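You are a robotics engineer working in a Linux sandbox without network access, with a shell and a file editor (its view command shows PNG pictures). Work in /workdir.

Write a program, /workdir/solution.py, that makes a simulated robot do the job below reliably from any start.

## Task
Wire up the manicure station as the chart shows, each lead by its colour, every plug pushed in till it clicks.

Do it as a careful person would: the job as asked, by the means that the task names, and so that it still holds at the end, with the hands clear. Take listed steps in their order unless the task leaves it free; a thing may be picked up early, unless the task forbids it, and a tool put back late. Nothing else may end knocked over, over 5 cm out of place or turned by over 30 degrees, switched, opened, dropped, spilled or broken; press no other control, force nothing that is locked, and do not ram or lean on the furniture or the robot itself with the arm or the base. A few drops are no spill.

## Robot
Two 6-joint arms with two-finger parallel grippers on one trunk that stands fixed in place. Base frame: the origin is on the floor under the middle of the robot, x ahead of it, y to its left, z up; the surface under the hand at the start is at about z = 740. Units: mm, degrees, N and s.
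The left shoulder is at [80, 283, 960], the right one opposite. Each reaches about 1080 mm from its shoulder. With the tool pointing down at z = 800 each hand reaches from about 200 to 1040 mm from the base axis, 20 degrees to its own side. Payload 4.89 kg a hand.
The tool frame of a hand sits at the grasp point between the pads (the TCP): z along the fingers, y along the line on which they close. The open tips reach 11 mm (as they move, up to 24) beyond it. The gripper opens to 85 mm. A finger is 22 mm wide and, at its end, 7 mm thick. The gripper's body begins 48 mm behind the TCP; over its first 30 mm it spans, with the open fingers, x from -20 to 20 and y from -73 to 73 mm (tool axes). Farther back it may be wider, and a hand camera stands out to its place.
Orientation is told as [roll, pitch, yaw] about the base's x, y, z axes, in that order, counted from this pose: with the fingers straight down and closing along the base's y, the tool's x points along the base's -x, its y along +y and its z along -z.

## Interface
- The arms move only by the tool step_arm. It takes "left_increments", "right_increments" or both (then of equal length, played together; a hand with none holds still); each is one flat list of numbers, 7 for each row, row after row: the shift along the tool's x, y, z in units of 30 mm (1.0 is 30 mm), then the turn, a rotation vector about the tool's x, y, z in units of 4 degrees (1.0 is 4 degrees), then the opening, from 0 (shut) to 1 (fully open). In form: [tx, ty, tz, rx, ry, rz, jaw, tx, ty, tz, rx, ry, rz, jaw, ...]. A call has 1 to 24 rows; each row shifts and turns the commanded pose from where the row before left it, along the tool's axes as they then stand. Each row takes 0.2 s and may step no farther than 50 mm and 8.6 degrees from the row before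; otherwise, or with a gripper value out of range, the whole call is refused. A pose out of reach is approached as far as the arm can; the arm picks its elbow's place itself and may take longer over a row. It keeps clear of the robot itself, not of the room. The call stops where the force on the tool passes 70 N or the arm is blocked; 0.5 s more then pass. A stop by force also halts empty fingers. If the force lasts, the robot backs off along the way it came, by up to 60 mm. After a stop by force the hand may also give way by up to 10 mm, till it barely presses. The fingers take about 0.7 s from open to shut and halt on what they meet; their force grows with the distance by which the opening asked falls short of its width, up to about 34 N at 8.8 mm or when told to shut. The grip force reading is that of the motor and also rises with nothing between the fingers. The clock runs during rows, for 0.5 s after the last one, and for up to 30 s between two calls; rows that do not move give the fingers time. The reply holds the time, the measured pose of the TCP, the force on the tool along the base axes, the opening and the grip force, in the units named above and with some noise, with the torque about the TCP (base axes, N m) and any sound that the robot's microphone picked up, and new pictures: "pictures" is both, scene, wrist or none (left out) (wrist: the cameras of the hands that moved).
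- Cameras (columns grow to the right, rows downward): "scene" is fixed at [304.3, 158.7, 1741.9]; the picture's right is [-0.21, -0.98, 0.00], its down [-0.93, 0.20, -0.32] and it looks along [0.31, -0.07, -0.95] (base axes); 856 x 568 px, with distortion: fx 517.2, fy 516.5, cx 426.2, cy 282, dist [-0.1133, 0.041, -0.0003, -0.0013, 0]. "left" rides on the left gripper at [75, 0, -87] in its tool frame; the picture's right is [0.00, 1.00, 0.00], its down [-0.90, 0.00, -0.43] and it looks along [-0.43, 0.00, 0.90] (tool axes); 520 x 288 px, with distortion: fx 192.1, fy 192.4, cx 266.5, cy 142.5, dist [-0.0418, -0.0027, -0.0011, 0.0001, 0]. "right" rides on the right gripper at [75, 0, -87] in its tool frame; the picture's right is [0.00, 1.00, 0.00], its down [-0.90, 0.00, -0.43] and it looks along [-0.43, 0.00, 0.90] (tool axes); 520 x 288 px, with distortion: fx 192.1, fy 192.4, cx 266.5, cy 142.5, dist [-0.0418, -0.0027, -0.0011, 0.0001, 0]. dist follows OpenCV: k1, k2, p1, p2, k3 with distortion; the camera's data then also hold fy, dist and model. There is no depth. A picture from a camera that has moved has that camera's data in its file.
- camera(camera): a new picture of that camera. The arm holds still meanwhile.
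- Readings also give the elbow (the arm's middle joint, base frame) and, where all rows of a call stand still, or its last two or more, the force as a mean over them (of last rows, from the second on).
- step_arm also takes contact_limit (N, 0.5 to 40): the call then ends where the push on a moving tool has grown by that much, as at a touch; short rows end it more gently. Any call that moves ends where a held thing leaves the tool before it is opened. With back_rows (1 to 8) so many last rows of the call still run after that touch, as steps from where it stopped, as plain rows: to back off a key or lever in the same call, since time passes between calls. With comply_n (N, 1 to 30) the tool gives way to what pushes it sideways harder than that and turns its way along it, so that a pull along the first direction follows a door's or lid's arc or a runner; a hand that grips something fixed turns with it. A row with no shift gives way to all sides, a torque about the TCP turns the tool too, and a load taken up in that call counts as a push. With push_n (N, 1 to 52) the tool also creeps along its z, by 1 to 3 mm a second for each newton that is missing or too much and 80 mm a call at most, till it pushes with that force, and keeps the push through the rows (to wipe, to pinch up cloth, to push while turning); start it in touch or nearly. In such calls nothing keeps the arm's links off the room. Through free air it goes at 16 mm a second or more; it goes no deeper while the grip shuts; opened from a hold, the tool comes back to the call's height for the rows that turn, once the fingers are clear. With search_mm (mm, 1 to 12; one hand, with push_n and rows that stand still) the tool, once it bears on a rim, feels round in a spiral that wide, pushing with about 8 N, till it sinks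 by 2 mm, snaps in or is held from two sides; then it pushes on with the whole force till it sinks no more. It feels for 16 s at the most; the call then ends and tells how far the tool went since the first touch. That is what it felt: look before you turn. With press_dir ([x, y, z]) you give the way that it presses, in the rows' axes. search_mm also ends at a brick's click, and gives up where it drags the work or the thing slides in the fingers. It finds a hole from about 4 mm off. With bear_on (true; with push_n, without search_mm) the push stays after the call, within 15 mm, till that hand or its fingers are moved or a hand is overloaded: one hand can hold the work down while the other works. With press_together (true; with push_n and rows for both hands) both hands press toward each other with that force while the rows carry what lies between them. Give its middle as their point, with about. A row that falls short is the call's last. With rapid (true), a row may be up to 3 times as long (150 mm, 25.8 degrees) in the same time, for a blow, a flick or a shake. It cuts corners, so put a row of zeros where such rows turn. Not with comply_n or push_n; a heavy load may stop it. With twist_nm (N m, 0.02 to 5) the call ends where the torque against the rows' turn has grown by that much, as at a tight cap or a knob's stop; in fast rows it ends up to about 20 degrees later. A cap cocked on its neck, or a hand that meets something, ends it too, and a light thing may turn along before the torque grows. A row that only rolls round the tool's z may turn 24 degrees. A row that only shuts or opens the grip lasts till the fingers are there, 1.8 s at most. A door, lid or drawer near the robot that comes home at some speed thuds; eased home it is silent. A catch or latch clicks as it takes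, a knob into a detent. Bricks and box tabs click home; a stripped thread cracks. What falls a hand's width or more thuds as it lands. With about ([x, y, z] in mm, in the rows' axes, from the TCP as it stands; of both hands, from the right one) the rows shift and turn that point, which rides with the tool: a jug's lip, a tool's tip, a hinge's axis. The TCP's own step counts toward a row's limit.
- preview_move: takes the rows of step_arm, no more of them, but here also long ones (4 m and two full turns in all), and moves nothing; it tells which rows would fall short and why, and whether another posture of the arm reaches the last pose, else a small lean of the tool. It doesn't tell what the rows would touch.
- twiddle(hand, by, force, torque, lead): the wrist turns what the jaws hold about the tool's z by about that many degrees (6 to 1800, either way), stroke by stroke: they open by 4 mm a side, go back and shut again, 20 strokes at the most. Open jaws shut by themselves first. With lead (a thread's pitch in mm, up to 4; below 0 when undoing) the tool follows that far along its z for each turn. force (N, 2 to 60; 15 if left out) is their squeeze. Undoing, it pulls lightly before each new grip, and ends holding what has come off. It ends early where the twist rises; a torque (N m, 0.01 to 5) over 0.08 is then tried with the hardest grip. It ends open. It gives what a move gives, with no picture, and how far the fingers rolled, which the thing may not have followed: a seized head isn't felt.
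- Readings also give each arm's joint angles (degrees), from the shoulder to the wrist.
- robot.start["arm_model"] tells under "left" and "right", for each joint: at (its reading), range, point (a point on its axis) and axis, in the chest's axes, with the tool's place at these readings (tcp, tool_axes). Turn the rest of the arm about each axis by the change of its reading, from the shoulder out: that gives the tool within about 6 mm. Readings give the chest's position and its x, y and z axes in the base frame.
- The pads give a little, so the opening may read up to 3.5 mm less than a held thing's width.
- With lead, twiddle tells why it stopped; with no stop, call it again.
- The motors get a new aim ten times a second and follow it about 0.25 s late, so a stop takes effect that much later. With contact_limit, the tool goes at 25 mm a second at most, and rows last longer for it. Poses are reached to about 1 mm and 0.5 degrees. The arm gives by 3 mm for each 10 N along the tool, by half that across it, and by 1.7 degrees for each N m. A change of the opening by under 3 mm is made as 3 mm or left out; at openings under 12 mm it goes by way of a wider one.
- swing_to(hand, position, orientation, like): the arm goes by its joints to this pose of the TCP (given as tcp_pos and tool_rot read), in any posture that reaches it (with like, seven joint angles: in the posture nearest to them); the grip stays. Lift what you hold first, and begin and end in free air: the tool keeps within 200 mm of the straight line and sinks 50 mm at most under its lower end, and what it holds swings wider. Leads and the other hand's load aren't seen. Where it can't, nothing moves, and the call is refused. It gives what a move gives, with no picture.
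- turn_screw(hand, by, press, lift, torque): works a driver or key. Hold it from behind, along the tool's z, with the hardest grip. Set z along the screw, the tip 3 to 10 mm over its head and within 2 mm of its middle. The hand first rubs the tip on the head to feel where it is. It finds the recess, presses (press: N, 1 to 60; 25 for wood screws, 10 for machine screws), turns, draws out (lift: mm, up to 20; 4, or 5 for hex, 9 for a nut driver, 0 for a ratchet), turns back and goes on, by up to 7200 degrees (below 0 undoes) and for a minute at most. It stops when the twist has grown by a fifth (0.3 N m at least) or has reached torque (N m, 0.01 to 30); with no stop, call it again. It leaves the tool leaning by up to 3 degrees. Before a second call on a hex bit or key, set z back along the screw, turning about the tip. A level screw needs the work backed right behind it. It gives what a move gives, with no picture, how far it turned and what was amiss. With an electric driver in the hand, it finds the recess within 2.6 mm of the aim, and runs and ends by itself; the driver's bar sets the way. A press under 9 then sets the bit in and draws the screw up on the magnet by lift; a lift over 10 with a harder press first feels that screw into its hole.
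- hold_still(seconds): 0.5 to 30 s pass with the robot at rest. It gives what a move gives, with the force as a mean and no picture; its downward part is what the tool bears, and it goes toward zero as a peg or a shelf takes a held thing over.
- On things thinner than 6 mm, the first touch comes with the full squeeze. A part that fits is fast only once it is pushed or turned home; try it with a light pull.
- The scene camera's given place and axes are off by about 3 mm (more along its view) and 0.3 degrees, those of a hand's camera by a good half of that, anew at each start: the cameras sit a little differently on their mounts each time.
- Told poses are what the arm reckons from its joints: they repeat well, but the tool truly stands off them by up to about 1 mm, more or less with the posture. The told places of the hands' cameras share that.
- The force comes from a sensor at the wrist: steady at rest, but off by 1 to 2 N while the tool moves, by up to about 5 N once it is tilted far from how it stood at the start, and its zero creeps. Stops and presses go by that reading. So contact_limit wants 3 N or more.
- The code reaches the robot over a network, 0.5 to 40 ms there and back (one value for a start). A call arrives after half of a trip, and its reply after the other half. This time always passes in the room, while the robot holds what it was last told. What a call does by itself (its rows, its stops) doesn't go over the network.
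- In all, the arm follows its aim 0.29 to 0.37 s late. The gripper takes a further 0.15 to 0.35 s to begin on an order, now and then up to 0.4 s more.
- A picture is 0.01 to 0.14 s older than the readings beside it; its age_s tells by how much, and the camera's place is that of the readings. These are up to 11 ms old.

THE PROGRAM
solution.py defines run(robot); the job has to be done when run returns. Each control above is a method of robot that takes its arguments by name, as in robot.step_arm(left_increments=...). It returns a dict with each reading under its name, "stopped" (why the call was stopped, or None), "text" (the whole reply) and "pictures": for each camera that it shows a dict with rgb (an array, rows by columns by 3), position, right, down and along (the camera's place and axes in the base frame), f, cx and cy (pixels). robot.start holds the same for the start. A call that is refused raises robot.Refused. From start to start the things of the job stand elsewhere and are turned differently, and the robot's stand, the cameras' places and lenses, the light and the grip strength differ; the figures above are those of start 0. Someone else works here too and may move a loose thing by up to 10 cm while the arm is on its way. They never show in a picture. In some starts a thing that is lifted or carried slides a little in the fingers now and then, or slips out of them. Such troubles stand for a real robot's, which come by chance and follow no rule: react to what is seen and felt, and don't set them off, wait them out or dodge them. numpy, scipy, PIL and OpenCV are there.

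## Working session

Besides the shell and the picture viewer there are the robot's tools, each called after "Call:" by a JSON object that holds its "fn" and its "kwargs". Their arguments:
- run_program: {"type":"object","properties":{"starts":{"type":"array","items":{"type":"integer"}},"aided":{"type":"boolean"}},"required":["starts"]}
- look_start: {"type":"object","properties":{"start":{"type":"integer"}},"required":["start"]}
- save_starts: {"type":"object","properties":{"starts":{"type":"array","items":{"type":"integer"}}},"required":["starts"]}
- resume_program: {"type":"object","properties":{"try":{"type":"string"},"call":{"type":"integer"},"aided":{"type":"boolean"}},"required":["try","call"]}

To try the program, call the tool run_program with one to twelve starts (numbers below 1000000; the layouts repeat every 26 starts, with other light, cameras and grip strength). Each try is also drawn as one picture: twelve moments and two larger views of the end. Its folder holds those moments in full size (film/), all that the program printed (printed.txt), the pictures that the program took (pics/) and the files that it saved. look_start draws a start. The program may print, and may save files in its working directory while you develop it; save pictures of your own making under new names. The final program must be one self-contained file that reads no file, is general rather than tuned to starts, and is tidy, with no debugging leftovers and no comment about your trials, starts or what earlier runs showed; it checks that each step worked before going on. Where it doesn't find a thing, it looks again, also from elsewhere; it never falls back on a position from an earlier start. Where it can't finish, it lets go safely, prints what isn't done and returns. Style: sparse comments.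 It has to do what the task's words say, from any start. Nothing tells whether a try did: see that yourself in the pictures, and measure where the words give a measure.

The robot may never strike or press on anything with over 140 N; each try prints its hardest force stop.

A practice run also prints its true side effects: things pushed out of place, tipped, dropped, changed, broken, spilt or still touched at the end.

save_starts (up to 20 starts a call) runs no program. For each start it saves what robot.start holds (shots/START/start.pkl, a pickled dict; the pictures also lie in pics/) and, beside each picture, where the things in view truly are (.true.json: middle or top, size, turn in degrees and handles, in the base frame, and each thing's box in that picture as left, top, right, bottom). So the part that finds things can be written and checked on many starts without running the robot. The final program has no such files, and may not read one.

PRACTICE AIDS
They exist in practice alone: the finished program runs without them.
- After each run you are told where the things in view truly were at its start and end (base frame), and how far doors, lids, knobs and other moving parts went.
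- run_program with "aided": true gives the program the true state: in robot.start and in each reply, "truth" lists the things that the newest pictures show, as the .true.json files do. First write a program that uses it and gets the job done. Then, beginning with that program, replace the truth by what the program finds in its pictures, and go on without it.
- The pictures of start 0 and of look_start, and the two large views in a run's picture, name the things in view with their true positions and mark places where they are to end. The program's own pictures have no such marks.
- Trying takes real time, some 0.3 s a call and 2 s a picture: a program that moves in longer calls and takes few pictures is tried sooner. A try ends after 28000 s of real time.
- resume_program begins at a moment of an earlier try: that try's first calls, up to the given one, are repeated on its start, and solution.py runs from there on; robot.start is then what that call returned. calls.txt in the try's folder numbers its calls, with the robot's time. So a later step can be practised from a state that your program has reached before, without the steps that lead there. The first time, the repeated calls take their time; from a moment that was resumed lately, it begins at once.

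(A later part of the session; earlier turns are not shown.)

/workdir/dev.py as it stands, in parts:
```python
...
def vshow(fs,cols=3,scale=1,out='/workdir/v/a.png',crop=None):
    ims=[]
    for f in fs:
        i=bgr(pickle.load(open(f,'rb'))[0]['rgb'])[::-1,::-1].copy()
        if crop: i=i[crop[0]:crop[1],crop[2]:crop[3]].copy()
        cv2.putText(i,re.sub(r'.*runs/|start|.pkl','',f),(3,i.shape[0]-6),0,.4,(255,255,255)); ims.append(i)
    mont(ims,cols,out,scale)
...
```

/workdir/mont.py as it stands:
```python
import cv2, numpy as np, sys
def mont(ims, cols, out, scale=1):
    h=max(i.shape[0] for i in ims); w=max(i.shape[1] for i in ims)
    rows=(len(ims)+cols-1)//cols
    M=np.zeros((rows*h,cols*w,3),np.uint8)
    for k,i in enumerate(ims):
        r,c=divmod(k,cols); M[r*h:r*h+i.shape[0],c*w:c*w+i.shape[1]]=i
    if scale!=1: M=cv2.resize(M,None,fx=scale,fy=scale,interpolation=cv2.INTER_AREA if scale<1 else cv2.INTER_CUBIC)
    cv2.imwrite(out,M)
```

Call:
{"fn": "run_program", "kwargs": {"starts": [0,1,2,4,5,6,7,8,9,10,11,12], "aided": true}}

```text
start 0: the program ran to its end; ended at 748 s after 412 calls; force stops 1, the hardest at 70 N; side effects: none; picture: runs/011_start0/film.png
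truly, at the start (base frame, mm): purple lead middle [502.0, 138.0, 743.0]; purple plug middle [593.0, 213.0, 746.0], turned -70.0 degrees; purple plug middle [620.0, 138.0, 746.0], turned -70.0 degrees; yellow lead middle [465.0, 298.0, 742.0]; yellow plug middle [565.0, 361.0, 746.0], turned -78.0 degrees; yellow plug middle [582.0, 283.0, 746.0], turned -78.0 degrees; green lead middle [466.0, 9.0, 742.0]; green plug middle [579.0, 38.0, 747.0], turned -96.0 degrees; green plug middle [575.0, -42.0, 746.0], turned -96.0 degrees; red lead middle [561.0, 15.0, 743.0]; red plug middle [676.0, 44.0, 746.0], turned -96.0 degrees; red plug middle [668.0, -35.0, 746.0], turned -95.0 degrees; blue lead middle [525.0, -191.0, 743.0]; blue plug middle [651.0, -171.0, 746.0], turned -99.0 degrees; blue plug middle [639.0, -250.0, 746.0], turned -99.0 degrees; drill unit middle [795.0, -193.0, 770.0], turned -96.0 degrees
truly, at the end (base frame, mm): purple lead middle [628.0, 229.0, 754.0]; purple plug middle [707.0, 355.0, 771.0], turned -91.0 degrees; purple plug middle [737.0, 146.0, 770.0], turned -90.0 degrees; yellow lead middle [652.0, 232.0, 757.0]; yellow plug middle [731.0, 299.0, 770.0], turned -115.0 degrees; yellow plug middle [736.0, 106.0, 770.0], turned -92.0 degrees; green lead middle [628.0, 2.0, 755.0]; green plug middle [737.0, 66.0, 770.0], turned -90.0 degrees; green plug middle [736.0, -65.0, 770.0], turned -89.0 degrees; red lead middle [562.0, 17.0, 743.0]; red plug middle [676.0, 44.0, 746.0], turned -96.0 degrees; red plug middle [669.0, -36.0, 746.0], turned -95.0 degrees; blue lead middle [627.0, -283.0, 754.0]; blue plug middle [747.0, -226.0, 770.0], turned -90.0 degrees; blue plug middle [746.0, -338.0, 770.0], turned -90.0 degrees; desk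 ring light middle [794.0, 269.0, 861.0], turned -116.0 degrees
[265] SETBACK the purple plug missed the curing lamp's socket
[306] SETBACK something lies under the fingers
[354] SETBACK the curing lamp is not where it was
[359] SETBACK the curing lamp is not where it was
[365] SETBACK the curing lamp is not where it was
[370] SETBACK the curing lamp is not where it was
[376] SETBACK the curing lamp is not where it was
[381] SETBACK the curing lamp is not where it was
[386] SETBACK the curing lamp is not where it was
[391] SETBACK the curing lamp is not where it was
[396] SETBACK the curing lamp is not where it was
[401] SETBACK the curing lamp is not where it was
[406] SETBACK the curing lamp is not where it was
[411] SETBACK the curing lamp is not where it was
Not done: the purple lead to POWER on the curing lamp
Not done: the red lead to DRILL on the power hub
Not done: the red lead to POWER on the drill unit
calls 412 sim 747.8 real 1093

start 1: the program ran to its end; ended at 610 s after 385 calls; force stops 13, the hardest at 85 N; side effects: none; picture: runs/011_start1/film.png
truly, at the start (base frame, mm): purple lead middle [575.0, 114.0, 742.0]; purple plug middle [689.0, 145.0, 746.0], turned -95.0 degrees; purple plug middle [682.0, 65.0, 746.0], turned -95.0 degrees; yellow lead middle [620.0, 403.0, 743.0]; yellow plug middle [735.0, 378.0, 746.0], turned -122.0 degrees; yellow plug middle [693.0, 310.0, 746.0], turned -122.0 degrees; green lead middle [598.0, -84.0, 743.0]; green plug middle [711.0, -49.0, 746.0], turned -92.0 degrees; green plug middle [708.0, -129.0, 746.0], turned -92.0 degrees; red lead middle [666.0, 116.0, 747.0]; red plug middle [754.0, 190.0, 746.0], turned -67.0 degrees; red plug middle [785.0, 117.0, 746.0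], turned -67.0 degrees; blue lead middle [649.0, -296.0, 743.0]; blue plug middle [763.0, -238.0, 746.0], turned -81.0 degrees; blue plug middle [775.0, -317.0, 746.0], turned -81.0 degrees; drill unit middle [884.0, -185.0, 770.0], turned -87.0 degrees
truly, at the end (base frame, mm): purple lead middle [718.0, 121.0, 752.0]; purple plug middle [835.0, 149.0, 770.0], turned -89.0 degrees; purple plug middle [755.0, 190.0, 750.0], turned -18.0 degrees; yellow lead middle [773.0, 119.0, 760.0]; yellow plug middle [835.0, 247.0, 770.0], turned -89.0 degrees; yellow plug middle [837.0, 109.0, 770.0], turned -90.0 degrees; green lead middle [728.0, 6.0, 752.0]; green plug middle [837.0, 69.0, 770.0], turned -90.0 degrees; green plug middle [836.0, -57.0, 770.0], turned -90.0 degrees; red lead middle [731.0, -55.0, 756.0]; red plug middle [836.0, 30.0, 770.0], turned -92.0 degrees; red plug middle [836.0, -154.0, 770.0], turned -91.0 degrees; blue lead middle [726.0, -261.0, 754.0]; blue plug middle [846.0, -210.0, 770.0], turned -90.0 degrees; blue plug middle [846.0, -318.0, 770.0], turned -91.0 degrees; desk ring light middle [905.0, 248.0, 861.0], turned -89.0 degrees
 stopped: stopped in row 2 (left hand): the force on the tool passed its limit at 82 N (the readings are from after the stop); the commanded pose is now the measured one
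[302] SETBACK the left arm was stopped: stopped in row 2 (left hand): the force on the tool passed its limit at 78 N (the readings are from after the stop); the commanded pose is now the measured one
[313] SETBACK something lies under the fingers
[339] SETBACK the left arm was stopped: stopped in row 2 (left hand): the force on the tool passed its limit at 80 N (the readings are from after the stop); the commanded pose is now the measured one
[344] SETBACK the left arm was stopped: stopped in row 2 (left hand): the force on the tool passed its limit at 83 N (the readings are from after the stop); the commanded pose is now the measured one
[349] SETBACK the left arm was stopped: stopped in row 2 (left hand): the force on the tool passed its limit at 83 N (the readings are from after the stop); the commanded pose is now the measured one
[354] SETBACK the left arm was stopped: stopped in row 2 (left hand): the force on the tool passed its limit at 83 N (the readings are from after the stop); the commanded pose is now the measured one
[359] SETBACK the left arm was stopped: stopped in row 2 (left hand): the force on the tool passed its limit at 84 N (the readings are from after the stop); the commanded pose is now the measured one
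[364] SETBACK the left arm was stopped: stopped in row 2 (left hand): the force on the tool passed its limit at 85 N (the readings are from after the stop); the commanded pose is now the measured one
[369] SETBACK the left arm was stopped: stopped in row 2 (left hand): the force on the tool passed its limit at 85 N (the readings are from after the stop); the commanded pose is now the measured one
[374] SETBACK the left arm was stopped: stopped in row 2 (left hand): the force on the tool passed its limit at 83 N (the readings are from after the stop); the commanded pose is now the measured one
[379] SETBACK the left arm was stopped: stopped in row 2 (left hand): the force on the tool passed its limit at 83 N (the readings are from after the stop); the commanded pose is now the measured one
[384] SETBACK the left arm was stopped: stopped in row 2 (left hand): the force on the tool passed its limit at 81 N (the readings are from after the stop); the commanded pose is now the measured one
Not done: the purple lead to POWER on the curing lamp
calls 385 sim 609.8 real 886

start 2: the program ran to its end; ended at 743 s after 398 calls; force stops 0; side effects: none; picture: runs/011_start2/film.png
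truly, at the start (base frame, mm): purple lead middle [556.0, 238.0, 743.0]; purple plug middle [661.0, 292.0, 746.0], turned -83.0 degrees; purple plug middle [671.0, 212.0, 746.0], turned -83.0 degrees; yellow lead middle [498.0, 438.0, 743.0]; yellow plug middle [615.0, 453.0, 746.0], turned -103.0 degrees; yellow plug middle [597.0, 375.0, 746.0], turned -103.0 degrees; green lead middle [557.0, -70.0, 743.0]; green plug middle [673.0, -47.0, 746.0], turned -99.0 degrees; green plug middle [661.0, -126.0, 746.0], turned -99.0 degrees; red lead middle [573.0, 98.0, 743.0]; red plug middle [671.0, 163.0, 746.0], turned -76.0 degrees; red plug middle [691.0, 86.0, 746.0], turned -76.0 degrees; blue lead middle [565.0, -256.0, 743.0]; blue plug middle [665.0, -176.0, 746.0], turned -70.0 degrees; blue plug middle [693.0, -251.0, 746.0], turned -70.0 degrees; desk ring light middle [805.0, 295.0, 861.0], turned -90.0 degrees
truly, at the end (base frame, mm): purple lead middle [633.0, 294.0, 754.0]; purple plug middle [737.0, 388.0, 770.0], turned -90.0 degrees; purple plug middle [737.0, 198.0, 770.0], turned -89.0 degrees; yellow lead middle [628.0, 220.0, 754.0]; yellow plug middle [736.0, 295.0, 770.0], turned -90.0 degrees; yellow plug middle [736.0, 159.0, 769.0], turned -90.0 degrees; green lead middle [628.0, 50.0, 753.0]; green plug middle [737.0, 118.0, 770.0], turned -90.0 degrees; green plug middle [736.0, -20.0, 770.0], turned -91.0 degrees; red lead middle [634.0, -12.0, 756.0]; red plug middle [735.0, 78.0, 770.0], turned -90.0 degrees; red plug middle [736.0, -117.0, 770.0], turned -91.0 degrees; blue lead middle [625.0, -225.0, 754.0]; blue plug middle [745.0, -173.0, 770.0], turned -90.0 degrees; blue plug middle [746.0, -274.0, 770.0], turned -90.0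 degrees; desk ring light middle [806.0, 295.0, 861.0], turned -90.0 degrees
[207] SETBACK something lies under the fingers
[317] SETBACK the curing lamp is not where it was
[327] SETBACK the curing lamp is not where it was
[335] SETBACK the curing lamp is not where it was
[340] SETBACK the curing lamp is not where it was
[349] SETBACK the curing lamp is not where it was
[354] SETBACK the curing lamp is not where it was
[359] SETBACK the curing lamp is not where it was
[368] SETBACK the curing lamp is not where it was
[373] SETBACK the curing lamp is not where it was
[378] SETBACK the curing lamp is not where it was
[387] SETBACK the curing lamp is not where it was
[392] SETBACK the curing lamp is not where it was
[397] SETBACK the curing lamp is not where it was
calls 398 sim 742.9 real 1006

start 4: the program ran to its end; ended at 743 s after 389 calls; force stops 0; side effects: none; picture: runs/011_start4/film.png
truly, at the start (base frame, mm): purple lead middle [505.0, 143.0, 744.0]; purple plug middle [617.0, 187.0, 746.0], turned -89.0 degrees; purple plug middle [615.0, 98.0, 747.0], turned -90.0 degrees; yellow lead middle [552.0, 312.0, 743.0]; yellow plug middle [667.0, 343.0, 746.0], turned -95.0 degrees; yellow plug middle [660.0, 263.0, 746.0], turned -95.0 degrees; green lead middle [581.0, -117.0, 743.0]; green plug middle [696.0, -145.0, 746.0], turned -124.0 degrees; green plug middle [652.0, -212.0, 746.0], turned -124.0 degrees; red lead middle [584.0, 67.0, 743.0]; red plug middle [672.0, 148.0, 746.0], turned -70.0 degrees; red plug middle [701.0, 73.0, 746.0], turned -69.0 degrees; blue lead middle [546.0, -305.0, 743.0]; blue plug middle [669.0, -269.0, 746.0], turned -92.0 degrees; blue plug middle [667.0, -349.0, 746.0], turned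 -92.0 degrees; mini curing lamp middle [789.0, 338.0, 778.0], turned -90.0 degrees
truly, at the end (base frame, mm): purple lead middle [632.0, 184.0, 753.0]; purple plug middle [735.0, 289.0, 769.0], turned -86.0 degrees; purple plug middle [737.0, 100.0, 770.0], turned -91.0 degrees; yellow lead middle [632.0, 150.0, 755.0]; yellow plug middle [736.0, 195.0, 770.0], turned -90.0 degrees; yellow plug middle [737.0, 60.0, 770.0], turned -91.0 degrees; green lead middle [628.0, -42.0, 753.0]; green plug middle [737.0, 20.0, 770.0], turned -90.0 degrees; green plug middle [737.0, -109.0, 770.0], turned -90.0 degrees; red lead middle [634.0, -122.0, 754.0]; red plug middle [737.0, -20.0, 769.0], turned -90.0 degrees; red plug middle [736.0, -218.0, 770.0], turned -91.0 degrees; blue lead middle [626.0, -325.0, 754.0]; blue plug middle [746.0, -274.0, 770.0], turned -90.0 degrees; blue plug middle [747.0, -372.0, 770.0], turned -90.0 degrees; mini curing lamp middle [803.0, 339.0, 778.0], turned -87.0 degrees
[311] SETBACK the curing lamp is not where it was
[316] SETBACK the curing lamp is not where it was
[321] SETBACK the curing lamp is not where it was
[326] SETBACK the curing lamp is not where it was
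[331] SETBACK the curing lamp is not where it was
[336] SETBACK the curing lamp is not where it was
[345] SETBACK the curing lamp is not where it was
[350] SETBACK the curing lamp is not where it was
[355] SETBACK the curing lamp is not where it was
[360] SETBACK the curing lamp is not where it was
[366] SETBACK the curing lamp is not where it was
[374] SETBACK the curing lamp is not where it was
[379] SETBACK the curing lamp is not where it was
[388] SETBACK the curing lamp is not where it was
calls 389 sim 743.5 real 1042

start 5: the program ran to its end; ended at 787 s after 441 calls; force stops 0; side effects: none; picture: runs/011_start5/film.png
truly, at the start (base frame, mm): purple lead middle [597.0, 189.0, 743.0]; purple plug middle [716.0, 202.0, 746.0], turned -103.0 degrees; purple plug middle [695.0, 125.0, 747.0], turned -103.0 degrees; yellow lead middle [614.0, 315.0, 743.0]; yellow plug middle [722.0, 363.0, 746.0], turned -86.0 degrees; yellow plug middle [727.0, 283.0, 746.0], turned -86.0 degrees; green lead middle [626.0, -45.0, 743.0]; green plug middle [743.0, -55.0, 746.0], turned -115.0 degrees; green plug middle [710.0, -127.0, 746.0], turned -115.0 degrees; red lead middle [696.0, 98.0, 743.0]; red plug middle [806.0, 139.0, 746.0], turned -89.0 degrees; red plug middle [807.0, 59.0, 746.0], turned -90.0 degrees; blue lead middle [635.0, -207.0, 743.0]; blue plug middle [761.0, -227.0, 746.0], turned -117.0 degrees; blue plug middle [725.0, -298.0, 746.0], turned -117.0 degrees; polish shaker middle [872.0, -67.0, 781.0], turned -92.0 degrees
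truly, at the end (base frame, mm): purple lead middle [736.0, 234.0, 753.0]; purple plug middle [836.0, 348.0, 770.0], turned -87.0 degrees; purple plug middle [836.0, 143.0, 769.0], turned -90.0 degrees; yellow lead middle [731.0, 195.0, 754.0]; yellow plug middle [836.0, 245.0, 770.0], turned -90.0 degrees; yellow plug middle [836.0, 104.0, 769.0], turned -92.0 degrees; green lead middle [722.0, -79.0, 751.0]; green plug middle [787.0, -140.0, 751.0], turned -141.0 degrees; green plug middle [837.0, -67.0, 770.0], turned -89.0 degrees; red lead middle [731.0, -71.0, 754.0]; red plug middle [837.0, 23.0, 770.0], turned -90.0 degrees; red plug middle [836.0, -162.0, 770.0], turned -90.0 degrees; blue lead middle [726.0, -276.0, 754.0]; blue plug middle [846.0, -218.0, 770.0], turned -90.0 degrees; blue plug middle [846.0, -331.0, 770.0], turned -91.0 degrees; desk ring light middle [906.0, 245.0, 861.0], turned -90.0 degrees
[255] SETBACK no loose plug is in sight
[266] SETBACK the right arm does not reach its aim
[278] SETBACK something lies under the fingers
[307] SETBACK the power hub is not where it was
[328] SETBACK no loose plug is in sight
[368] SETBACK the curing lamp is not where it was
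[376] SETBACK the curing lamp is not where it was
[388] SETBACK the curing lamp is not where it was
[397] SETBACK the curing lamp is not where it was
[405] SETBACK the curing lamp is not where it was
[413] SETBACK the curing lamp is not where it was
[421] SETBACK the curing lamp is not where it was
[432] SETBACK the curing lamp is not where it was
[440] SETBACK the curing lamp is not where it was
calls 441 sim 786.9 real 1062

start 6: the program ran to its end; ended at 600 s after 376 calls; force stops 0; side effects: none; picture: runs/011_start6/film.png
truly, at the start (base frame, mm): purple lead middle [542.0, 238.0, 744.0]; purple plug middle [656.0, 269.0, 746.0], turned -95.0 degrees; purple plug middle [649.0, 189.0, 746.0], turned -95.0 degrees; yellow lead middle [535.0, 328.0, 743.0]; yellow plug middle [619.0, 413.0, 746.0], turned -65.0 degrees; yellow plug middle [652.0, 340.0, 746.0], turned -64.0 degrees; green lead middle [585.0, -85.0, 743.0]; green plug middle [702.0, -69.0, 746.0], turned -102.0 degrees; green plug middle [686.0, -147.0, 746.0], turned -102.0 degrees; red lead middle [553.0, 72.0, 743.0]; red plug middle [672.0, 76.0, 746.0], turned -108.0 degrees; red plug middle [647.0, 0.0, 746.0], turned -108.0 degrees; blue lead middle [528.0, -296.0, 743.0]; blue plug middle [643.0, -241.0, 746.0], turned -83.0 degrees; blue plug middle [653.0, -321.0, 746.0], turned -83.0 degrees; drill unit middle [795.0, -195.0, 770.0], turned -94.0 degrees
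truly, at the end (base frame, mm): purple lead middle [634.0, 246.0, 754.0]; purple plug middle [737.0, 339.0, 770.0], turned -91.0 degrees; purple plug middle [736.0, 145.0, 770.0], turned -91.0 degrees; yellow lead middle [639.0, 197.0, 759.0]; yellow plug middle [736.0, 245.0, 770.0], turned -89.0 degrees; yellow plug middle [737.0, 105.0, 770.0], turned -90.0 degrees; green lead middle [630.0, -23.0, 755.0]; green plug middle [737.0, 64.0, 770.0], turned -89.0 degrees; green plug middle [735.0, -73.0, 770.0], turned -91.0 degrees; red lead middle [635.0, -58.0, 755.0]; red plug middle [737.0, 25.0, 770.0], turned -90.0 degrees; red plug middle [736.0, -170.0, 769.0], turned -91.0 degrees; blue lead middle [626.0, -272.0, 754.0]; blue plug middle [747.0, -226.0, 770.0], turned -90.0 degrees; blue plug middle [746.0, -322.0, 770.0], turned -90.0 degrees; desk ring light middle [806.0, 245.0, 861.0], turned -90.0 degrees
[328] SETBACK the curing lamp is not where it was
[334] SETBACK the ring light is not where it was
[339] SETBACK the curing lamp is not where it was
[348] SETBACK the curing lamp is not where it was
[356] SETBACK the curing lamp is not where it was
calls 376 sim 599.5 real 857

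start 7: the program ran to its end; ended at 831 s after 485 calls; force stops 2, the hardest at 70 N; side effects: none; picture: runs/011_start7/film.png
truly, at the start (base frame, mm): purple lead middle [700.0, 206.0, 743.0]; purple plug middle [818.0, 200.0, 746.0], turned -113.0 degrees; purple plug middle [787.0, 126.0, 746.0], turned -113.0 degrees; yellow lead middle [722.0, 329.0, 743.0]; yellow plug middle [838.0, 353.0, 746.0], turned -98.0 degrees; yellow plug middle [827.0, 274.0, 746.0], turned -98.0 degrees; green lead middle [733.0, -84.0, 744.0]; green plug middle [851.0, -81.0, 746.0], turned -108.0 degrees; green plug middle [826.0, -157.0, 746.0], turned -107.0 degrees; red lead middle [709.0, -37.0, 743.0]; red plug middle [785.0, 45.0, 746.0], turned -63.0 degrees; red plug middle [831.0, -19.0, 747.0], turned -68.0 degrees; blue lead middle [640.0, -332.0, 743.0]; blue plug middle [729.0, -241.0, 746.0], turned -63.0 degrees; blue plug middle [766.0, -312.0, 746.0], turned -63.0 degrees; foot pedal middle [942.0, -380.0, 768.0], turned -90.0 degrees
truly, at the end (base frame, mm): purple lead middle [798.0, 139.0, 759.0]; purple plug middle [902.0, 248.0, 747.0], turned -45.0 degrees; purple plug middle [887.0, 99.0, 770.0], turned -90.0 degrees; yellow lead middle [778.0, 131.0, 754.0]; yellow plug middle [886.0, 191.0, 770.0], turned -90.0 degrees; yellow plug middle [886.0, 59.0, 770.0], turned -91.0 degrees; green lead middle [777.0, -46.0, 754.0]; green plug middle [886.0, 19.0, 770.0], turned -90.0 degrees; green plug middle [885.0, -117.0, 770.0], turned -90.0 degrees; red lead middle [783.0, -122.0, 755.0]; red plug middle [886.0, -21.0, 770.0], turned -89.0 degrees; red plug middle [886.0, -217.0, 770.0], turned -91.0 degrees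; blue lead middle [776.0, -330.0, 754.0]; blue plug middle [897.0, -273.0, 770.0], turned -90.0 degrees; blue plug middle [896.0, -380.0, 770.0], turned -90.0 degrees; mini curing lamp middle [875.0, 315.0, 778.0], turned 20.0 degrees
[27] SETBACK the foot pedal is not where it was
[306] SETBACK the left arm does not reach its aim
[342] SETBACK the left arm was stopped: stopped in row 1 (left hand): the force on the tool passed its limit at 70 N (the readings are from after the stop); the commanded pose is now the measured one
[379] SETBACK the left arm was stopped: stopped in row 1 (left hand): the force on the tool passed its limit at 70 N (the readings are from after the stop); the commanded pose is now the measured one
[408] SETBACK the left arm does not reach its aim
[442] SETBACK the curing lamp is not where it was
[448] SETBACK the curing lamp is not where it was
[453] SETBACK the curing lamp is not where it was
[458] SETBACK the curing lamp is not where it was
[464] SETBACK the curing lamp is not where it was
[469] SETBACK the curing lamp is not where it was
[474] SETBACK the curing lamp is not where it was
[479] SETBACK the curing lamp is not where it was
[484] SETBACK the curing lamp is not where it was
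calls 485 sim 831.0 real 1143

start 8: the program ran to its end; ended at 827 s after 464 calls; force stops 0; side effects: none; picture: runs/011_start8/film.png
truly, at the start (base frame, mm): purple lead middle [684.0, 126.0, 743.0]; purple plug middle [801.0, 143.0, 746.0], turned -103.0 degrees; purple plug middle [785.0, 64.0, 746.0], turned -102.0 degrees; yellow lead middle [574.0, 182.0, 743.0]; yellow plug middle [652.0, 269.0, 746.0], turned -62.0 degrees; yellow plug middle [695.0, 193.0, 747.0], turned -67.0 degrees; green lead middle [653.0, -186.0, 743.0]; green plug middle [755.0, -126.0, 746.0], turned -79.0 degrees; green plug middle [770.0, -204.0, 746.0], turned -79.0 degrees; red lead middle [624.0, -6.0, 743.0]; red plug middle [739.0, 24.0, 746.0], turned -95.0 degrees; red plug middle [732.0, -56.0, 746.0], turned -95.0 degrees; blue lead middle [594.0, -343.0, 743.0]; blue plug middle [721.0, -324.0, 746.0], turned -100.0 degrees; blue plug middle [707.0, -403.0, 746.0], turned -100.0 degrees; drill unit middle [888.0, -288.0, 770.0], turned -89.0 degrees
truly, at the end (base frame, mm): purple lead middle [733.0, 139.0, 754.0]; purple plug middle [836.0, 238.0, 770.0], turned -91.0 degrees; purple plug middle [837.0, 47.0, 770.0], turned -90.0 degrees; yellow lead middle [728.0, 71.0, 753.0]; yellow plug middle [837.0, 145.0, 770.0], turned -90.0 degrees; yellow plug middle [837.0, 7.0, 770.0], turned -90.0 degrees; green lead middle [729.0, -118.0, 755.0]; green plug middle [836.0, -34.0, 770.0], turned -89.0 degrees; green plug middle [837.0, -167.0, 770.0], turned -90.0 degrees; red lead middle [733.0, -151.0, 757.0]; red plug middle [836.0, -73.0, 770.0], turned -91.0 degrees; red plug middle [836.0, -259.0, 770.0], turned -91.0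 degrees; blue lead middle [726.0, -374.0, 754.0]; blue plug middle [846.0, -316.0, 770.0], turned -90.0 degrees; blue plug middle [846.0, -429.0, 770.0], turned -90.0 degrees; mini curing lamp middle [906.0, 285.0, 778.0], turned -90.0 degrees
[315] SETBACK no loose plug is in sight
[356] SETBACK the curing lamp is not where it was
[371] SETBACK the curing lamp is not where it was
[379] SETBACK the curing lamp is not where it was
[384] SETBACK the curing lamp is not where it was
[395] SETBACK the curing lamp is not where it was
[404] SETBACK the curing lamp is not where it was
[409] SETBACK the curing lamp is not where it was
[420] SETBACK the curing lamp is not where it was
[428] SETBACK the curing lamp is not where it was
[433] SETBACK the curing lamp is not where it was
[447] SETBACK the curing lamp is not where it was
[458] SETBACK the curing lamp is not where it was
[463] SETBACK the curing lamp is not where it was
calls 464 sim 827.0 real 1103

start 9: the program ran to its end; ended at 725 s after 406 calls; force stops 0; side effects: none; picture: runs/011_start9/film.png
truly, at the start (base frame, mm): purple lead middle [547.0, 117.0, 743.0]; purple plug middle [651.0, 172.0, 746.0], turned -82.0 degrees; purple plug middle [663.0, 93.0, 746.0], turned -82.0 degrees; yellow lead middle [520.0, 258.0, 743.0]; yellow plug middle [633.0, 294.0, 746.0], turned -92.0 degrees; yellow plug middle [630.0, 214.0, 746.0], turned -92.0 degrees; green lead middle [532.0, -151.0, 744.0]; green plug middle [645.0, -148.0, 746.0], turned -108.0 degrees; green plug middle [630.0, -222.0, 746.0], turned -111.0 degrees; red lead middle [515.0, -53.0, 744.0]; red plug middle [622.0, 12.0, 746.0], turned -75.0 degrees; red plug middle [623.0, -66.0, 746.0], turned -73.0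 degrees; blue lead middle [467.0, -324.0, 742.0]; blue plug middle [595.0, -314.0, 746.0], turned -103.0 degrees; blue plug middle [576.0, -392.0, 746.0], turned -103.0 degrees; drill unit middle [805.0, -295.0, 770.0], turned -90.0 degrees
truly, at the end (base frame, mm): purple lead middle [633.0, 141.0, 754.0]; purple plug middle [736.0, 238.0, 770.0], turned -90.0 degrees; purple plug middle [737.0, 42.0, 770.0], turned -91.0 degrees; yellow lead middle [628.0, 67.0, 754.0]; yellow plug middle [736.0, 145.0, 770.0], turned -90.0 degrees; yellow plug middle [737.0, 1.0, 770.0], turned -90.0 degrees; green lead middle [630.0, -109.0, 766.0]; green plug middle [737.0, -165.0, 770.0], turned 90.0 degrees; green plug middle [737.0, -39.0, 770.0], turned -89.0 degrees; red lead middle [631.0, -173.0, 751.0]; red plug middle [735.0, -79.0, 770.0], turned -90.0 degrees; red plug middle [735.0, -266.0, 769.0], turned -91.0 degrees; blue lead middle [626.0, -369.0, 754.0]; blue plug middle [747.0, -323.0, 770.0], turned -90.0 degrees; blue plug middle [747.0, -410.0, 770.0], turned -90.0 degrees; mini curing lamp middle [806.0, 285.0, 778.0], turned -90.0 degrees
[273] SETBACK something lies under the fingers
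[285] SETBACK something lies under the fingers
[330] SETBACK the curing lamp is not where it was
[338] SETBACK the curing lamp is not where it was
[343] SETBACK the curing lamp is not where it was
[348] SETBACK the curing lamp is not where it was
[356] SETBACK the curing lamp is not where it was
[361] SETBACK the curing lamp is not where it was
[366] SETBACK the curing lamp is not where it was
[374] SETBACK the curing lamp is not where it was
[383] SETBACK the curing lamp is not where it was
[388] SETBACK the curing lamp is not where it was
[396] SETBACK the curing lamp is not where it was
[405] SETBACK the curing lamp is not where it was
calls 406 sim 724.8 real 1012

start 10: the program ran to its end; ended at 507 s after 317 calls; force stops 0; side effects: none; picture: runs/011_start10/film.png
truly, at the start (base frame, mm): purple lead middle [691.0, 140.0, 743.0]; purple plug middle [780.0, 218.0, 746.0], turned -68.0 degrees; purple plug middle [809.0, 144.0, 746.0], turned -68.0 degrees; yellow lead middle [688.0, 394.0, 743.0]; yellow plug middle [804.0, 374.0, 746.0], turned -120.0 degrees; yellow plug middle [765.0, 304.0, 746.0], turned -120.0 degrees; green lead middle [617.0, -88.0, 742.0]; green plug middle [716.0, -23.0, 746.0], turned -77.0 degrees; green plug middle [735.0, -101.0, 746.0], turned -77.0 degrees; red lead middle [666.0, 22.0, 743.0]; red plug middle [770.0, 80.0, 746.0], turned -81.0 degrees; red plug middle [783.0, 1.0, 746.0], turned -81.0 degrees; blue lead middle [647.0, -211.0, 743.0]; blue plug middle [769.0, -172.0, 746.0], turned -91.0 degrees; blue plug middle [768.0, -252.0, 746.0], turned -91.0 degrees; foot pedal middle [931.0, -365.0, 768.0], turned -91.0 degrees
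truly, at the end (base frame, mm): purple lead middle [712.0, -12.0, 779.0]; purple plug middle [825.0, 154.0, 770.0], turned -59.0 degrees; purple plug middle [704.0, -149.0, 799.0], turned -29.0 degrees; yellow lead middle [683.0, -186.0, 810.0]; yellow plug middle [727.0, -31.0, 771.0], turned -30.0 degrees; yellow plug middle [741.0, -167.0, 800.0], turned -26.0 degrees; green lead middle [760.0, -243.0, 763.0]; green plug middle [778.0, -185.0, 799.0], turned -24.0 degrees; red lead middle [734.0, -224.0, 752.0]; red plug middle [885.0, -221.0, 770.0], turned -90.0 degrees; blue lead middle [776.0, -327.0, 755.0]; blue plug middle [896.0, -277.0, 770.0], turned -90.0 degrees; blue plug middle [896.0, -365.0, 770.0], turned -90.0 degrees; power hub middle [789.0, -114.0, 784.0], turned -26.0 degrees; mini curing lamp middle [864.0, 229.0, 778.0], turned -62.0 degrees; desk ring light middle [763.0, 30.0, 861.0], turned -31.0 degrees
[303] SETBACK no loose plug is in sight
[304] SETBACK no loose plug is in sight
[305] SETBACK no loose plug is in sight
[306] SETBACK no loose plug is in sight
[307] SETBACK no loose plug is in sight
[308] SETBACK no loose plug is in sight
[309] SETBACK no loose plug is in sight
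[310] SETBACK no loose plug is in sight
[311] SETBACK no loose plug is in sight
[312] SETBACK no loose plug is in sight
[313] SETBACK no loose plug is in sight
[314] SETBACK no loose plug is in sight
[315] SETBACK no loose plug is in sight
[316] SETBACK no loose plug is in sight
Not done: the red lead to DRILL on the power hub
calls 317 sim 506.7 real 712

start 11: the program ran to its end; ended at 937 s after 513 calls; force stops 0; side effects: none; picture: runs/011_start11/film.png
truly, at the start (base frame, mm): purple lead middle [519.0, -5.0, 742.0]; purple plug middle [629.0, 37.0, 746.0], turned -88.0 degrees; purple plug middle [631.0, -43.0, 746.0], turned -89.0 degrees; yellow lead middle [584.0, 204.0, 743.0]; yellow plug middle [691.0, 254.0, 746.0], turned -84.0 degrees; yellow plug middle [699.0, 175.0, 746.0], turned -84.0 degrees; green lead middle [613.0, -209.0, 743.0]; green plug middle [724.0, -169.0, 746.0], turned -90.0 degrees; green plug middle [725.0, -249.0, 746.0], turned -90.0 degrees; red lead middle [584.0, 20.0, 744.0]; red plug middle [671.0, 101.0, 746.0], turned -68.0 degrees; red plug middle [702.0, 27.0, 746.0], turned -67.0 degrees; blue lead middle [601.0, -396.0, 743.0]; blue plug middle [691.0, -304.0, 746.0], turned -63.0 degrees; blue plug middle [728.0, -375.0, 746.0], turned -63.0 degrees; polish shaker middle [849.0, -165.0, 781.0], turned -95.0 degrees
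truly, at the end (base frame, mm): purple lead middle [709.0, -26.0, 765.0]; purple plug middle [777.0, 152.0, 770.0], turned -38.0 degrees; purple plug middle [720.0, -65.0, 769.0], turned -42.0 degrees; yellow lead middle [702.0, -59.0, 764.0]; yellow plug middle [781.0, 99.0, 770.0], turned -67.0 degrees; yellow plug middle [748.0, -92.0, 769.0], turned -46.0 degrees; green lead middle [679.0, -184.0, 753.0]; green plug middle [785.0, -192.0, 770.0], turned -90.0 degrees; red lead middle [646.0, -216.0, 750.0]; red plug middle [712.0, -130.0, 768.0], turned -88.0 degrees; red plug middle [785.0, -262.0, 770.0], turned -90.0 degrees; blue lead middle [677.0, -371.0, 754.0]; blue plug middle [797.0, -318.0, 770.0], turned -90.0 degrees; blue plug middle [797.0, -421.0, 770.0], turned -90.0 degrees; mini curing lamp middle [787.0, 236.0, 778.0], turned -41.0 degrees; drill unit middle [855.0, -289.0, 770.0], turned -90.0 degrees
[348] SETBACK the power hub is not where it was
[450] SETBACK the power hub is not where it was
[455] SETBACK the curing lamp is not where it was
[460] SETBACK the curing lamp is not where it was
[465] SETBACK the curing lamp is not where it was
[470] SETBACK the curing lamp is not where it was
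[475] SETBACK the curing lamp is not where it was
[480] SETBACK the curing lamp is not where it was
[485] SETBACK the curing lamp is not where it was
[490] SETBACK the curing lamp is not where it was
[495] SETBACK the curing lamp is not where it was
[500] SETBACK the curing lamp is not where it was
[506] SETBACK the curing lamp is not where it was
[512] SETBACK the curing lamp is not where it was
Not done: the red lead to DRILL on the power hub
calls 513 sim 936.5 real 1301

start 12: the program ran to its end; ended at 764 s after 462 calls; force stops 0; side effects: none; picture: runs/011_start12/film.png
truly, at the start (base frame, mm): purple lead middle [570.0, 177.0, 745.0]; purple plug middle [683.0, 218.0, 747.0], turned -89.0 degrees; purple plug middle [679.0, 141.0, 747.0], turned -89.0 degrees; yellow lead middle [590.0, 254.0, 744.0]; yellow plug middle [661.0, 347.0, 746.0], turned -57.0 degrees; yellow plug middle [706.0, 281.0, 746.0], turned -56.0 degrees; green lead middle [569.0, -82.0, 743.0]; green plug middle [675.0, -29.0, 746.0], turned -83.0 degrees; green plug middle [684.0, -109.0, 746.0], turned -83.0 degrees; red lead middle [575.0, 113.0, 743.0]; red plug middle [691.0, 93.0, 746.0], turned -118.0 degrees; red plug middle [653.0, 24.0, 746.0], turned -119.0 degrees; blue lead middle [591.0, -296.0, 743.0]; blue plug middle [689.0, -214.0, 746.0], turned -68.0 degrees; blue plug middle [719.0, -288.0, 746.0], turned -68.0 degrees; drill unit middle [844.0, -207.0, 770.0], turned -93.0 degrees
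truly, at the end (base frame, mm): purple lead middle [682.0, 248.0, 754.0]; purple plug middle [785.0, 345.0, 770.0], turned -89.0 degrees; purple plug middle [787.0, 149.0, 770.0], turned -91.0 degrees; yellow lead middle [678.0, 177.0, 754.0]; yellow plug middle [786.0, 245.0, 770.0], turned -89.0 degrees; yellow plug middle [787.0, 109.0, 770.0], turned -90.0 degrees; green lead middle [679.0, -19.0, 753.0]; green plug middle [787.0, 68.0, 770.0], turned -90.0 degrees; green plug middle [785.0, -92.0, 769.0], turned -90.0 degrees; red lead middle [695.0, -45.0, 755.0]; red plug middle [786.0, 29.0, 769.0], turned -91.0 degrees; red plug middle [786.0, -178.0, 770.0], turned -92.0 degrees; blue lead middle [677.0, -283.0, 754.0]; blue plug middle [797.0, -235.0, 770.0], turned -90.0 degrees; blue plug middle [797.0, -332.0, 770.0], turned -90.0 degrees; desk ring light middle [856.0, 245.0, 861.0], turned -90.0 degrees
[315] SETBACK the green plug missed the power hub's socket
[405] SETBACK the curing lamp is not where it was
[421] SETBACK the curing lamp is not where it was
[429] SETBACK the curing lamp is not where it was
[437] SETBACK the curing lamp is not where it was
[445] SETBACK the curing lamp is not where it was
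calls 462 sim 764.0 real 1061
```

```bash
cd /workdir && cat > lg.sh <<'E'
#!/bin/bash
# lg.sh run from to
awk -v a=$2 -v b=$3 '{n=substr($1,2)+0} n>=a && n<=b' runs/$1/log.txt | grep -v "${4:-zzzz}" | cut -c1-170
E
chmod +x lg.sh; ./lg.sh 011_start10 235 304 " push "; echo; ./lg.sh 011_start11 290 455 " push \| loose "
```

```text
[240 t380] heard snap
[245 t388] loose red [<768.8,79.6 8.6 s0.84>, <780.0,-0.7 9.4 s0.79>]
[245 t388] job <780.0,-0.7 9.4 s0.79> red drill unit POWER
[248 t392] inspect drill unit <900.7,-248.0 -0.2 s0.86>
[249 t395] close red <781.2,0.6 8.2 s0.83>
[249 t395] grips [('loose', 5.0), ('loose', 6.0), ('loose', 6.0), ('loose', 6.7)] 0.0
[249 t395] relay [796.  -43.4 746.5] 0.0
[254 t401] down loose [-0.3  0.6  0.8] [-0.5  0.5  0.7]
[255 t403] shut 12.8
[265 t418] loose red [<769.2,79.6 9.9 s0.83>, <800.3,-46.8 -0.1 s0.78>]
[265 t418] job <800.3,-46.8 -0.1 s0.78> red drill unit POWER
[267 t422] inspect drill unit <900.5,-248.0 0.3 s0.87>
[268 t424] close red <801.3,-45.6 -1.2 s0.95>
[268 t424] grips [('body', 0.0), ('body', 0.5), ('loose', 4.1), ('loose', 5.1)] 0.0
[272 t429] down body [-0.1  0.4  0.4] [-0.6  0.1 -0.6]
[273 t431] shut 12.8
[276 t436] seat red [ 1.5 -2.2  3.2] 0.98 slid [ 1.2 -0.  -2.8] 0.97 12.8
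[280 t441] heard snap
[285 t449] loose red [<773.4,81.7 63.7 s0.79>]
[285 t449] job <773.4,81.7 63.7 s0.79> red power hub DRILL
[287 t453] inspect power hub <899.5,29.9 1.0 s0.87>
[288 t456] close red <772.9,81.1 63.8 s0.88>
[288 t456] grips [('loose', 4.1), ('loose', 5.1), ('loose', 5.9), ('loose', 6.2)] 0.0
[288 t456] relay [764.   13.1 746.5] 0.0
[292 t461] down loose [-0.   0.2 -0.1] [-0.7  0.1  0.4]
[293 t462] shut 12.8
[303 t479] loose red []
[303 t479] SETBACK no loose plug is in sight
[304 t481] loose red []
[304 t481] SETBACK no loose plug is in sight

[290 t447] inspect polish shaker <799.2,-170.0 0.2 s0.93>
[291 t449] close green <726.5,-242.9 -39.2 s0.91>
[291 t449] grips [('body', 0.0), ('body', 0.5), ('loose', 4.1), ('loose', 5.1)] 0.0
[295 t455] down body [-1.   0.3 -0.1] [-0.4 -0.1 -0.7]
[296 t456] shut 12.8
[300 t462] seat green [ 2.6 -3.2 -1.9] 0.93 slid [-0.   2.   0.5] 0.95 13.2
[305 t469] heard snap
[310 t477] job <724.4,77.0 22.8 s0.80> red drill unit POWER
[312 t481] inspect drill unit <798.8,-288.6 0.3 s0.88>
[313 t484] close red <722.4,75.6 22.3 s0.91>
[313 t484] grips [('loose', 4.4), ('loose', 5.1), ('loose', 5.8), ('loose', 5.9)] 0.0
[313 t484] relay [685.6   3.6 746.5] 0.0
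[317 t489] shut 12.8
[326 t503] job <689.8,4.9 -0.1 s0.79> red drill unit POWER
[328 t507] inspect drill unit <799.1,-288.4 0.4 s0.87>
[329 t510] close red <687.9,3.9 2.5 s0.83>
[329 t510] grips [('loose', 4.7), ('loose', 5.7), ('loose', 5.7), ('loose', 6.5)] 0.0
[329 t510] relay [701.6 -84.1 746.5] 0.0
[334 t521] shut 13.9
[345 t537] job <697.3,-89.9 -18.1 s0.75> red power hub DRILL
[348 t544] inspect power hub <785.3,-14.2 -17.0 s0.12>
[348 t544] SETBACK the power hub is not where it was
[351 t550] device curing lamp <804.0,316.0 0.0 s0.77>
[351 t550] device ring light <801.2,145.1 -0.2 s0.70>
[351 t550] device power hub <782.6,-50.6 15.7 s0.64>
[351 t550] device polish shaker <801.0,-167.9 0.7 s0.60>
[351 t550] device drill unit <801.1,-287.1 1.0 s0.48>
[351 t550] device foot pedal <801.0,-419.6 1.2 s0.75>
[351 t550] rail 799.609528585372
[353 t563] inspect power hub <781.4,-51.6 15.6 s0.85>
[356 t569] stopped stopped in row 7 (right hand): the force on the tool changed by as much as was asked; the commanded pose now l
[362 t574] pushed power hub [792.9 -34.8 791.6] [-25.    7.5   6.8]
[365 t578] inspect power hub <791.9,-32.8 6.2 s0.86>
[371 t586] pushed power hub [801.1  20.3 791.1] [-32.5  -5.   11.7]
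[374 t589] inspect power hub <800.2,-24.9 -0.1 s0.87>
[376 t594] job <705.3,-83.9 -28.2 s0.74> red drill unit POWER
[378 t599] inspect drill unit <799.5,-288.8 0.2 s0.87>
[379 t601] close red <705.9,-81.7 -26.5 s0.92>
[379 t601] grips [('body', 0.5), ('body', 1.5), ('loose', 4.1), ('loose', 5.1)] 0.0
[382 t606] down body [ 0.2 -0.9  0.3] [-0.5 -0.1 -0.4]
[383 t607] shut 13.2
[386 t613] seat red [ 1.  -2.7 -4.9] 0.95 slid [ 0.   1.  -1.5] 0.94 13.2
[394 t622] heard snap
[399 t629] job <677.4,82.3 87.1 s0.74> red power hub DRILL
[401 t633] inspect power hub <799.7,-25.9 -0.1 s0.84>
[402 t636] close red <676.5,79.2 87.6 s0.83>
[402 t636] grips [('loose', 5.0), ('loose', 5.9), ('loose', 6.0), ('cable', 7.3)] 0.0
[402 t636] relay [701.6   3.2 746.5] 0.0
[407 t643] shut 13.2
[419 t662] job <695.3,23.5 46.9 s0.77> red power hub DRILL
[421 t666] inspect power hub <797.4,-29.3 2.0 s0.85>
[426 t673] pushed power hub [801.  -24.3 788.8] [-25.   -0.6   8. ]
[429 t677] inspect power hub <800.2,-25.9 0.3 s0.87>
[430 t680] close red <694.8,19.7 52.5 s0.83>
[430 t680] grips [('loose', 8.9), ('loose', 9.6), ('loose', 20.0), ('loose', 21.0)] 50.0
[430 t680] relay [ 721.6 -124.3  746.5] 50.0
[435 t686] shut 13.2
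[444 t699] stopped stopped in row 6 (right hand): the force on the tool changed by as much as was asked; the commanded pose now l
[448 t706] job <726.2,-122.0 6.2 s0.81> red power hub DRILL
[450 t710] inspect power hub <783.9,-33.5 13.5 s0.00>
[450 t710] SETBACK the power hub is not where it was
[453 t716] device curing lamp <747.0,247.0 -21.0 s0.58>
[453 t716] device ring light <795.3,104.8 20.9 s0.61>
[453 t716] device power hub <777.0,-56.0 -15.0 s0.58>
[453 t716] device polish shaker <799.8,-193.0 0.7 s0.63>
[453 t716] device drill unit <800.9,-286.7 1.1 s0.46>
[453 t716] device foot pedal <801.5,-420.1 0.4 s0.79>
[453 t716] rail 799.609528585372
[455 t726] inspect curing lamp <748.6,257.7 -16.3 s0.27>
[455 t726] SETBACK the curing lamp is not where it was
```

View /workdir/runs/011_start10/film.png

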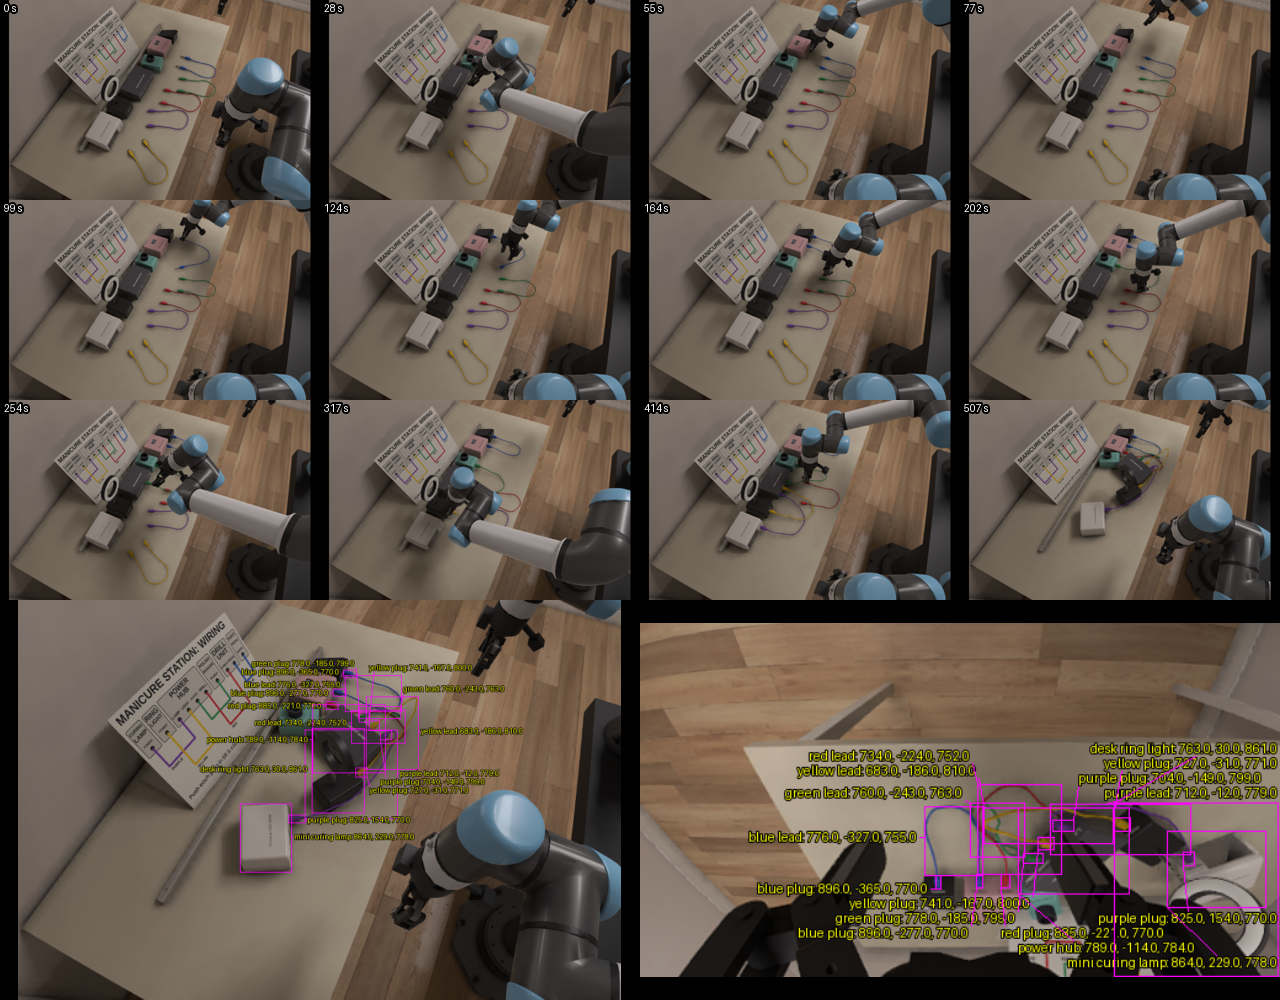

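```bash
cd /workdir && sed -n '293,305p' runs/011_start10/calls.txt | cut -c1-260; python -c "
from dev import *
g=lambda d,n,s='*': glob.glob(f'runs/{d}/v{n:03d}_{s}.pkl')[0]
vshow([g('011_start10',288),g('011_start10',303,'right'),g('011_start11',329),g('011_start11',345,'right'),g('011_start11',430),g('011_start11',448,'right')],2,1.7)
"
```

```text
293 462.5 s step_arm
294 463.4 s step_arm
295 464.6 s step_arm
296 466.3 s step_arm
297 468.6 s step_arm
298 469.5 s step_arm
299 471.6 s step_arm
300 474.2 s step_arm
301 475.3 s step_arm
302 476.7 s step_arm
303 479.2 s step_arm
304 480.9 s step_arm
305 482.9 s step_arm
```

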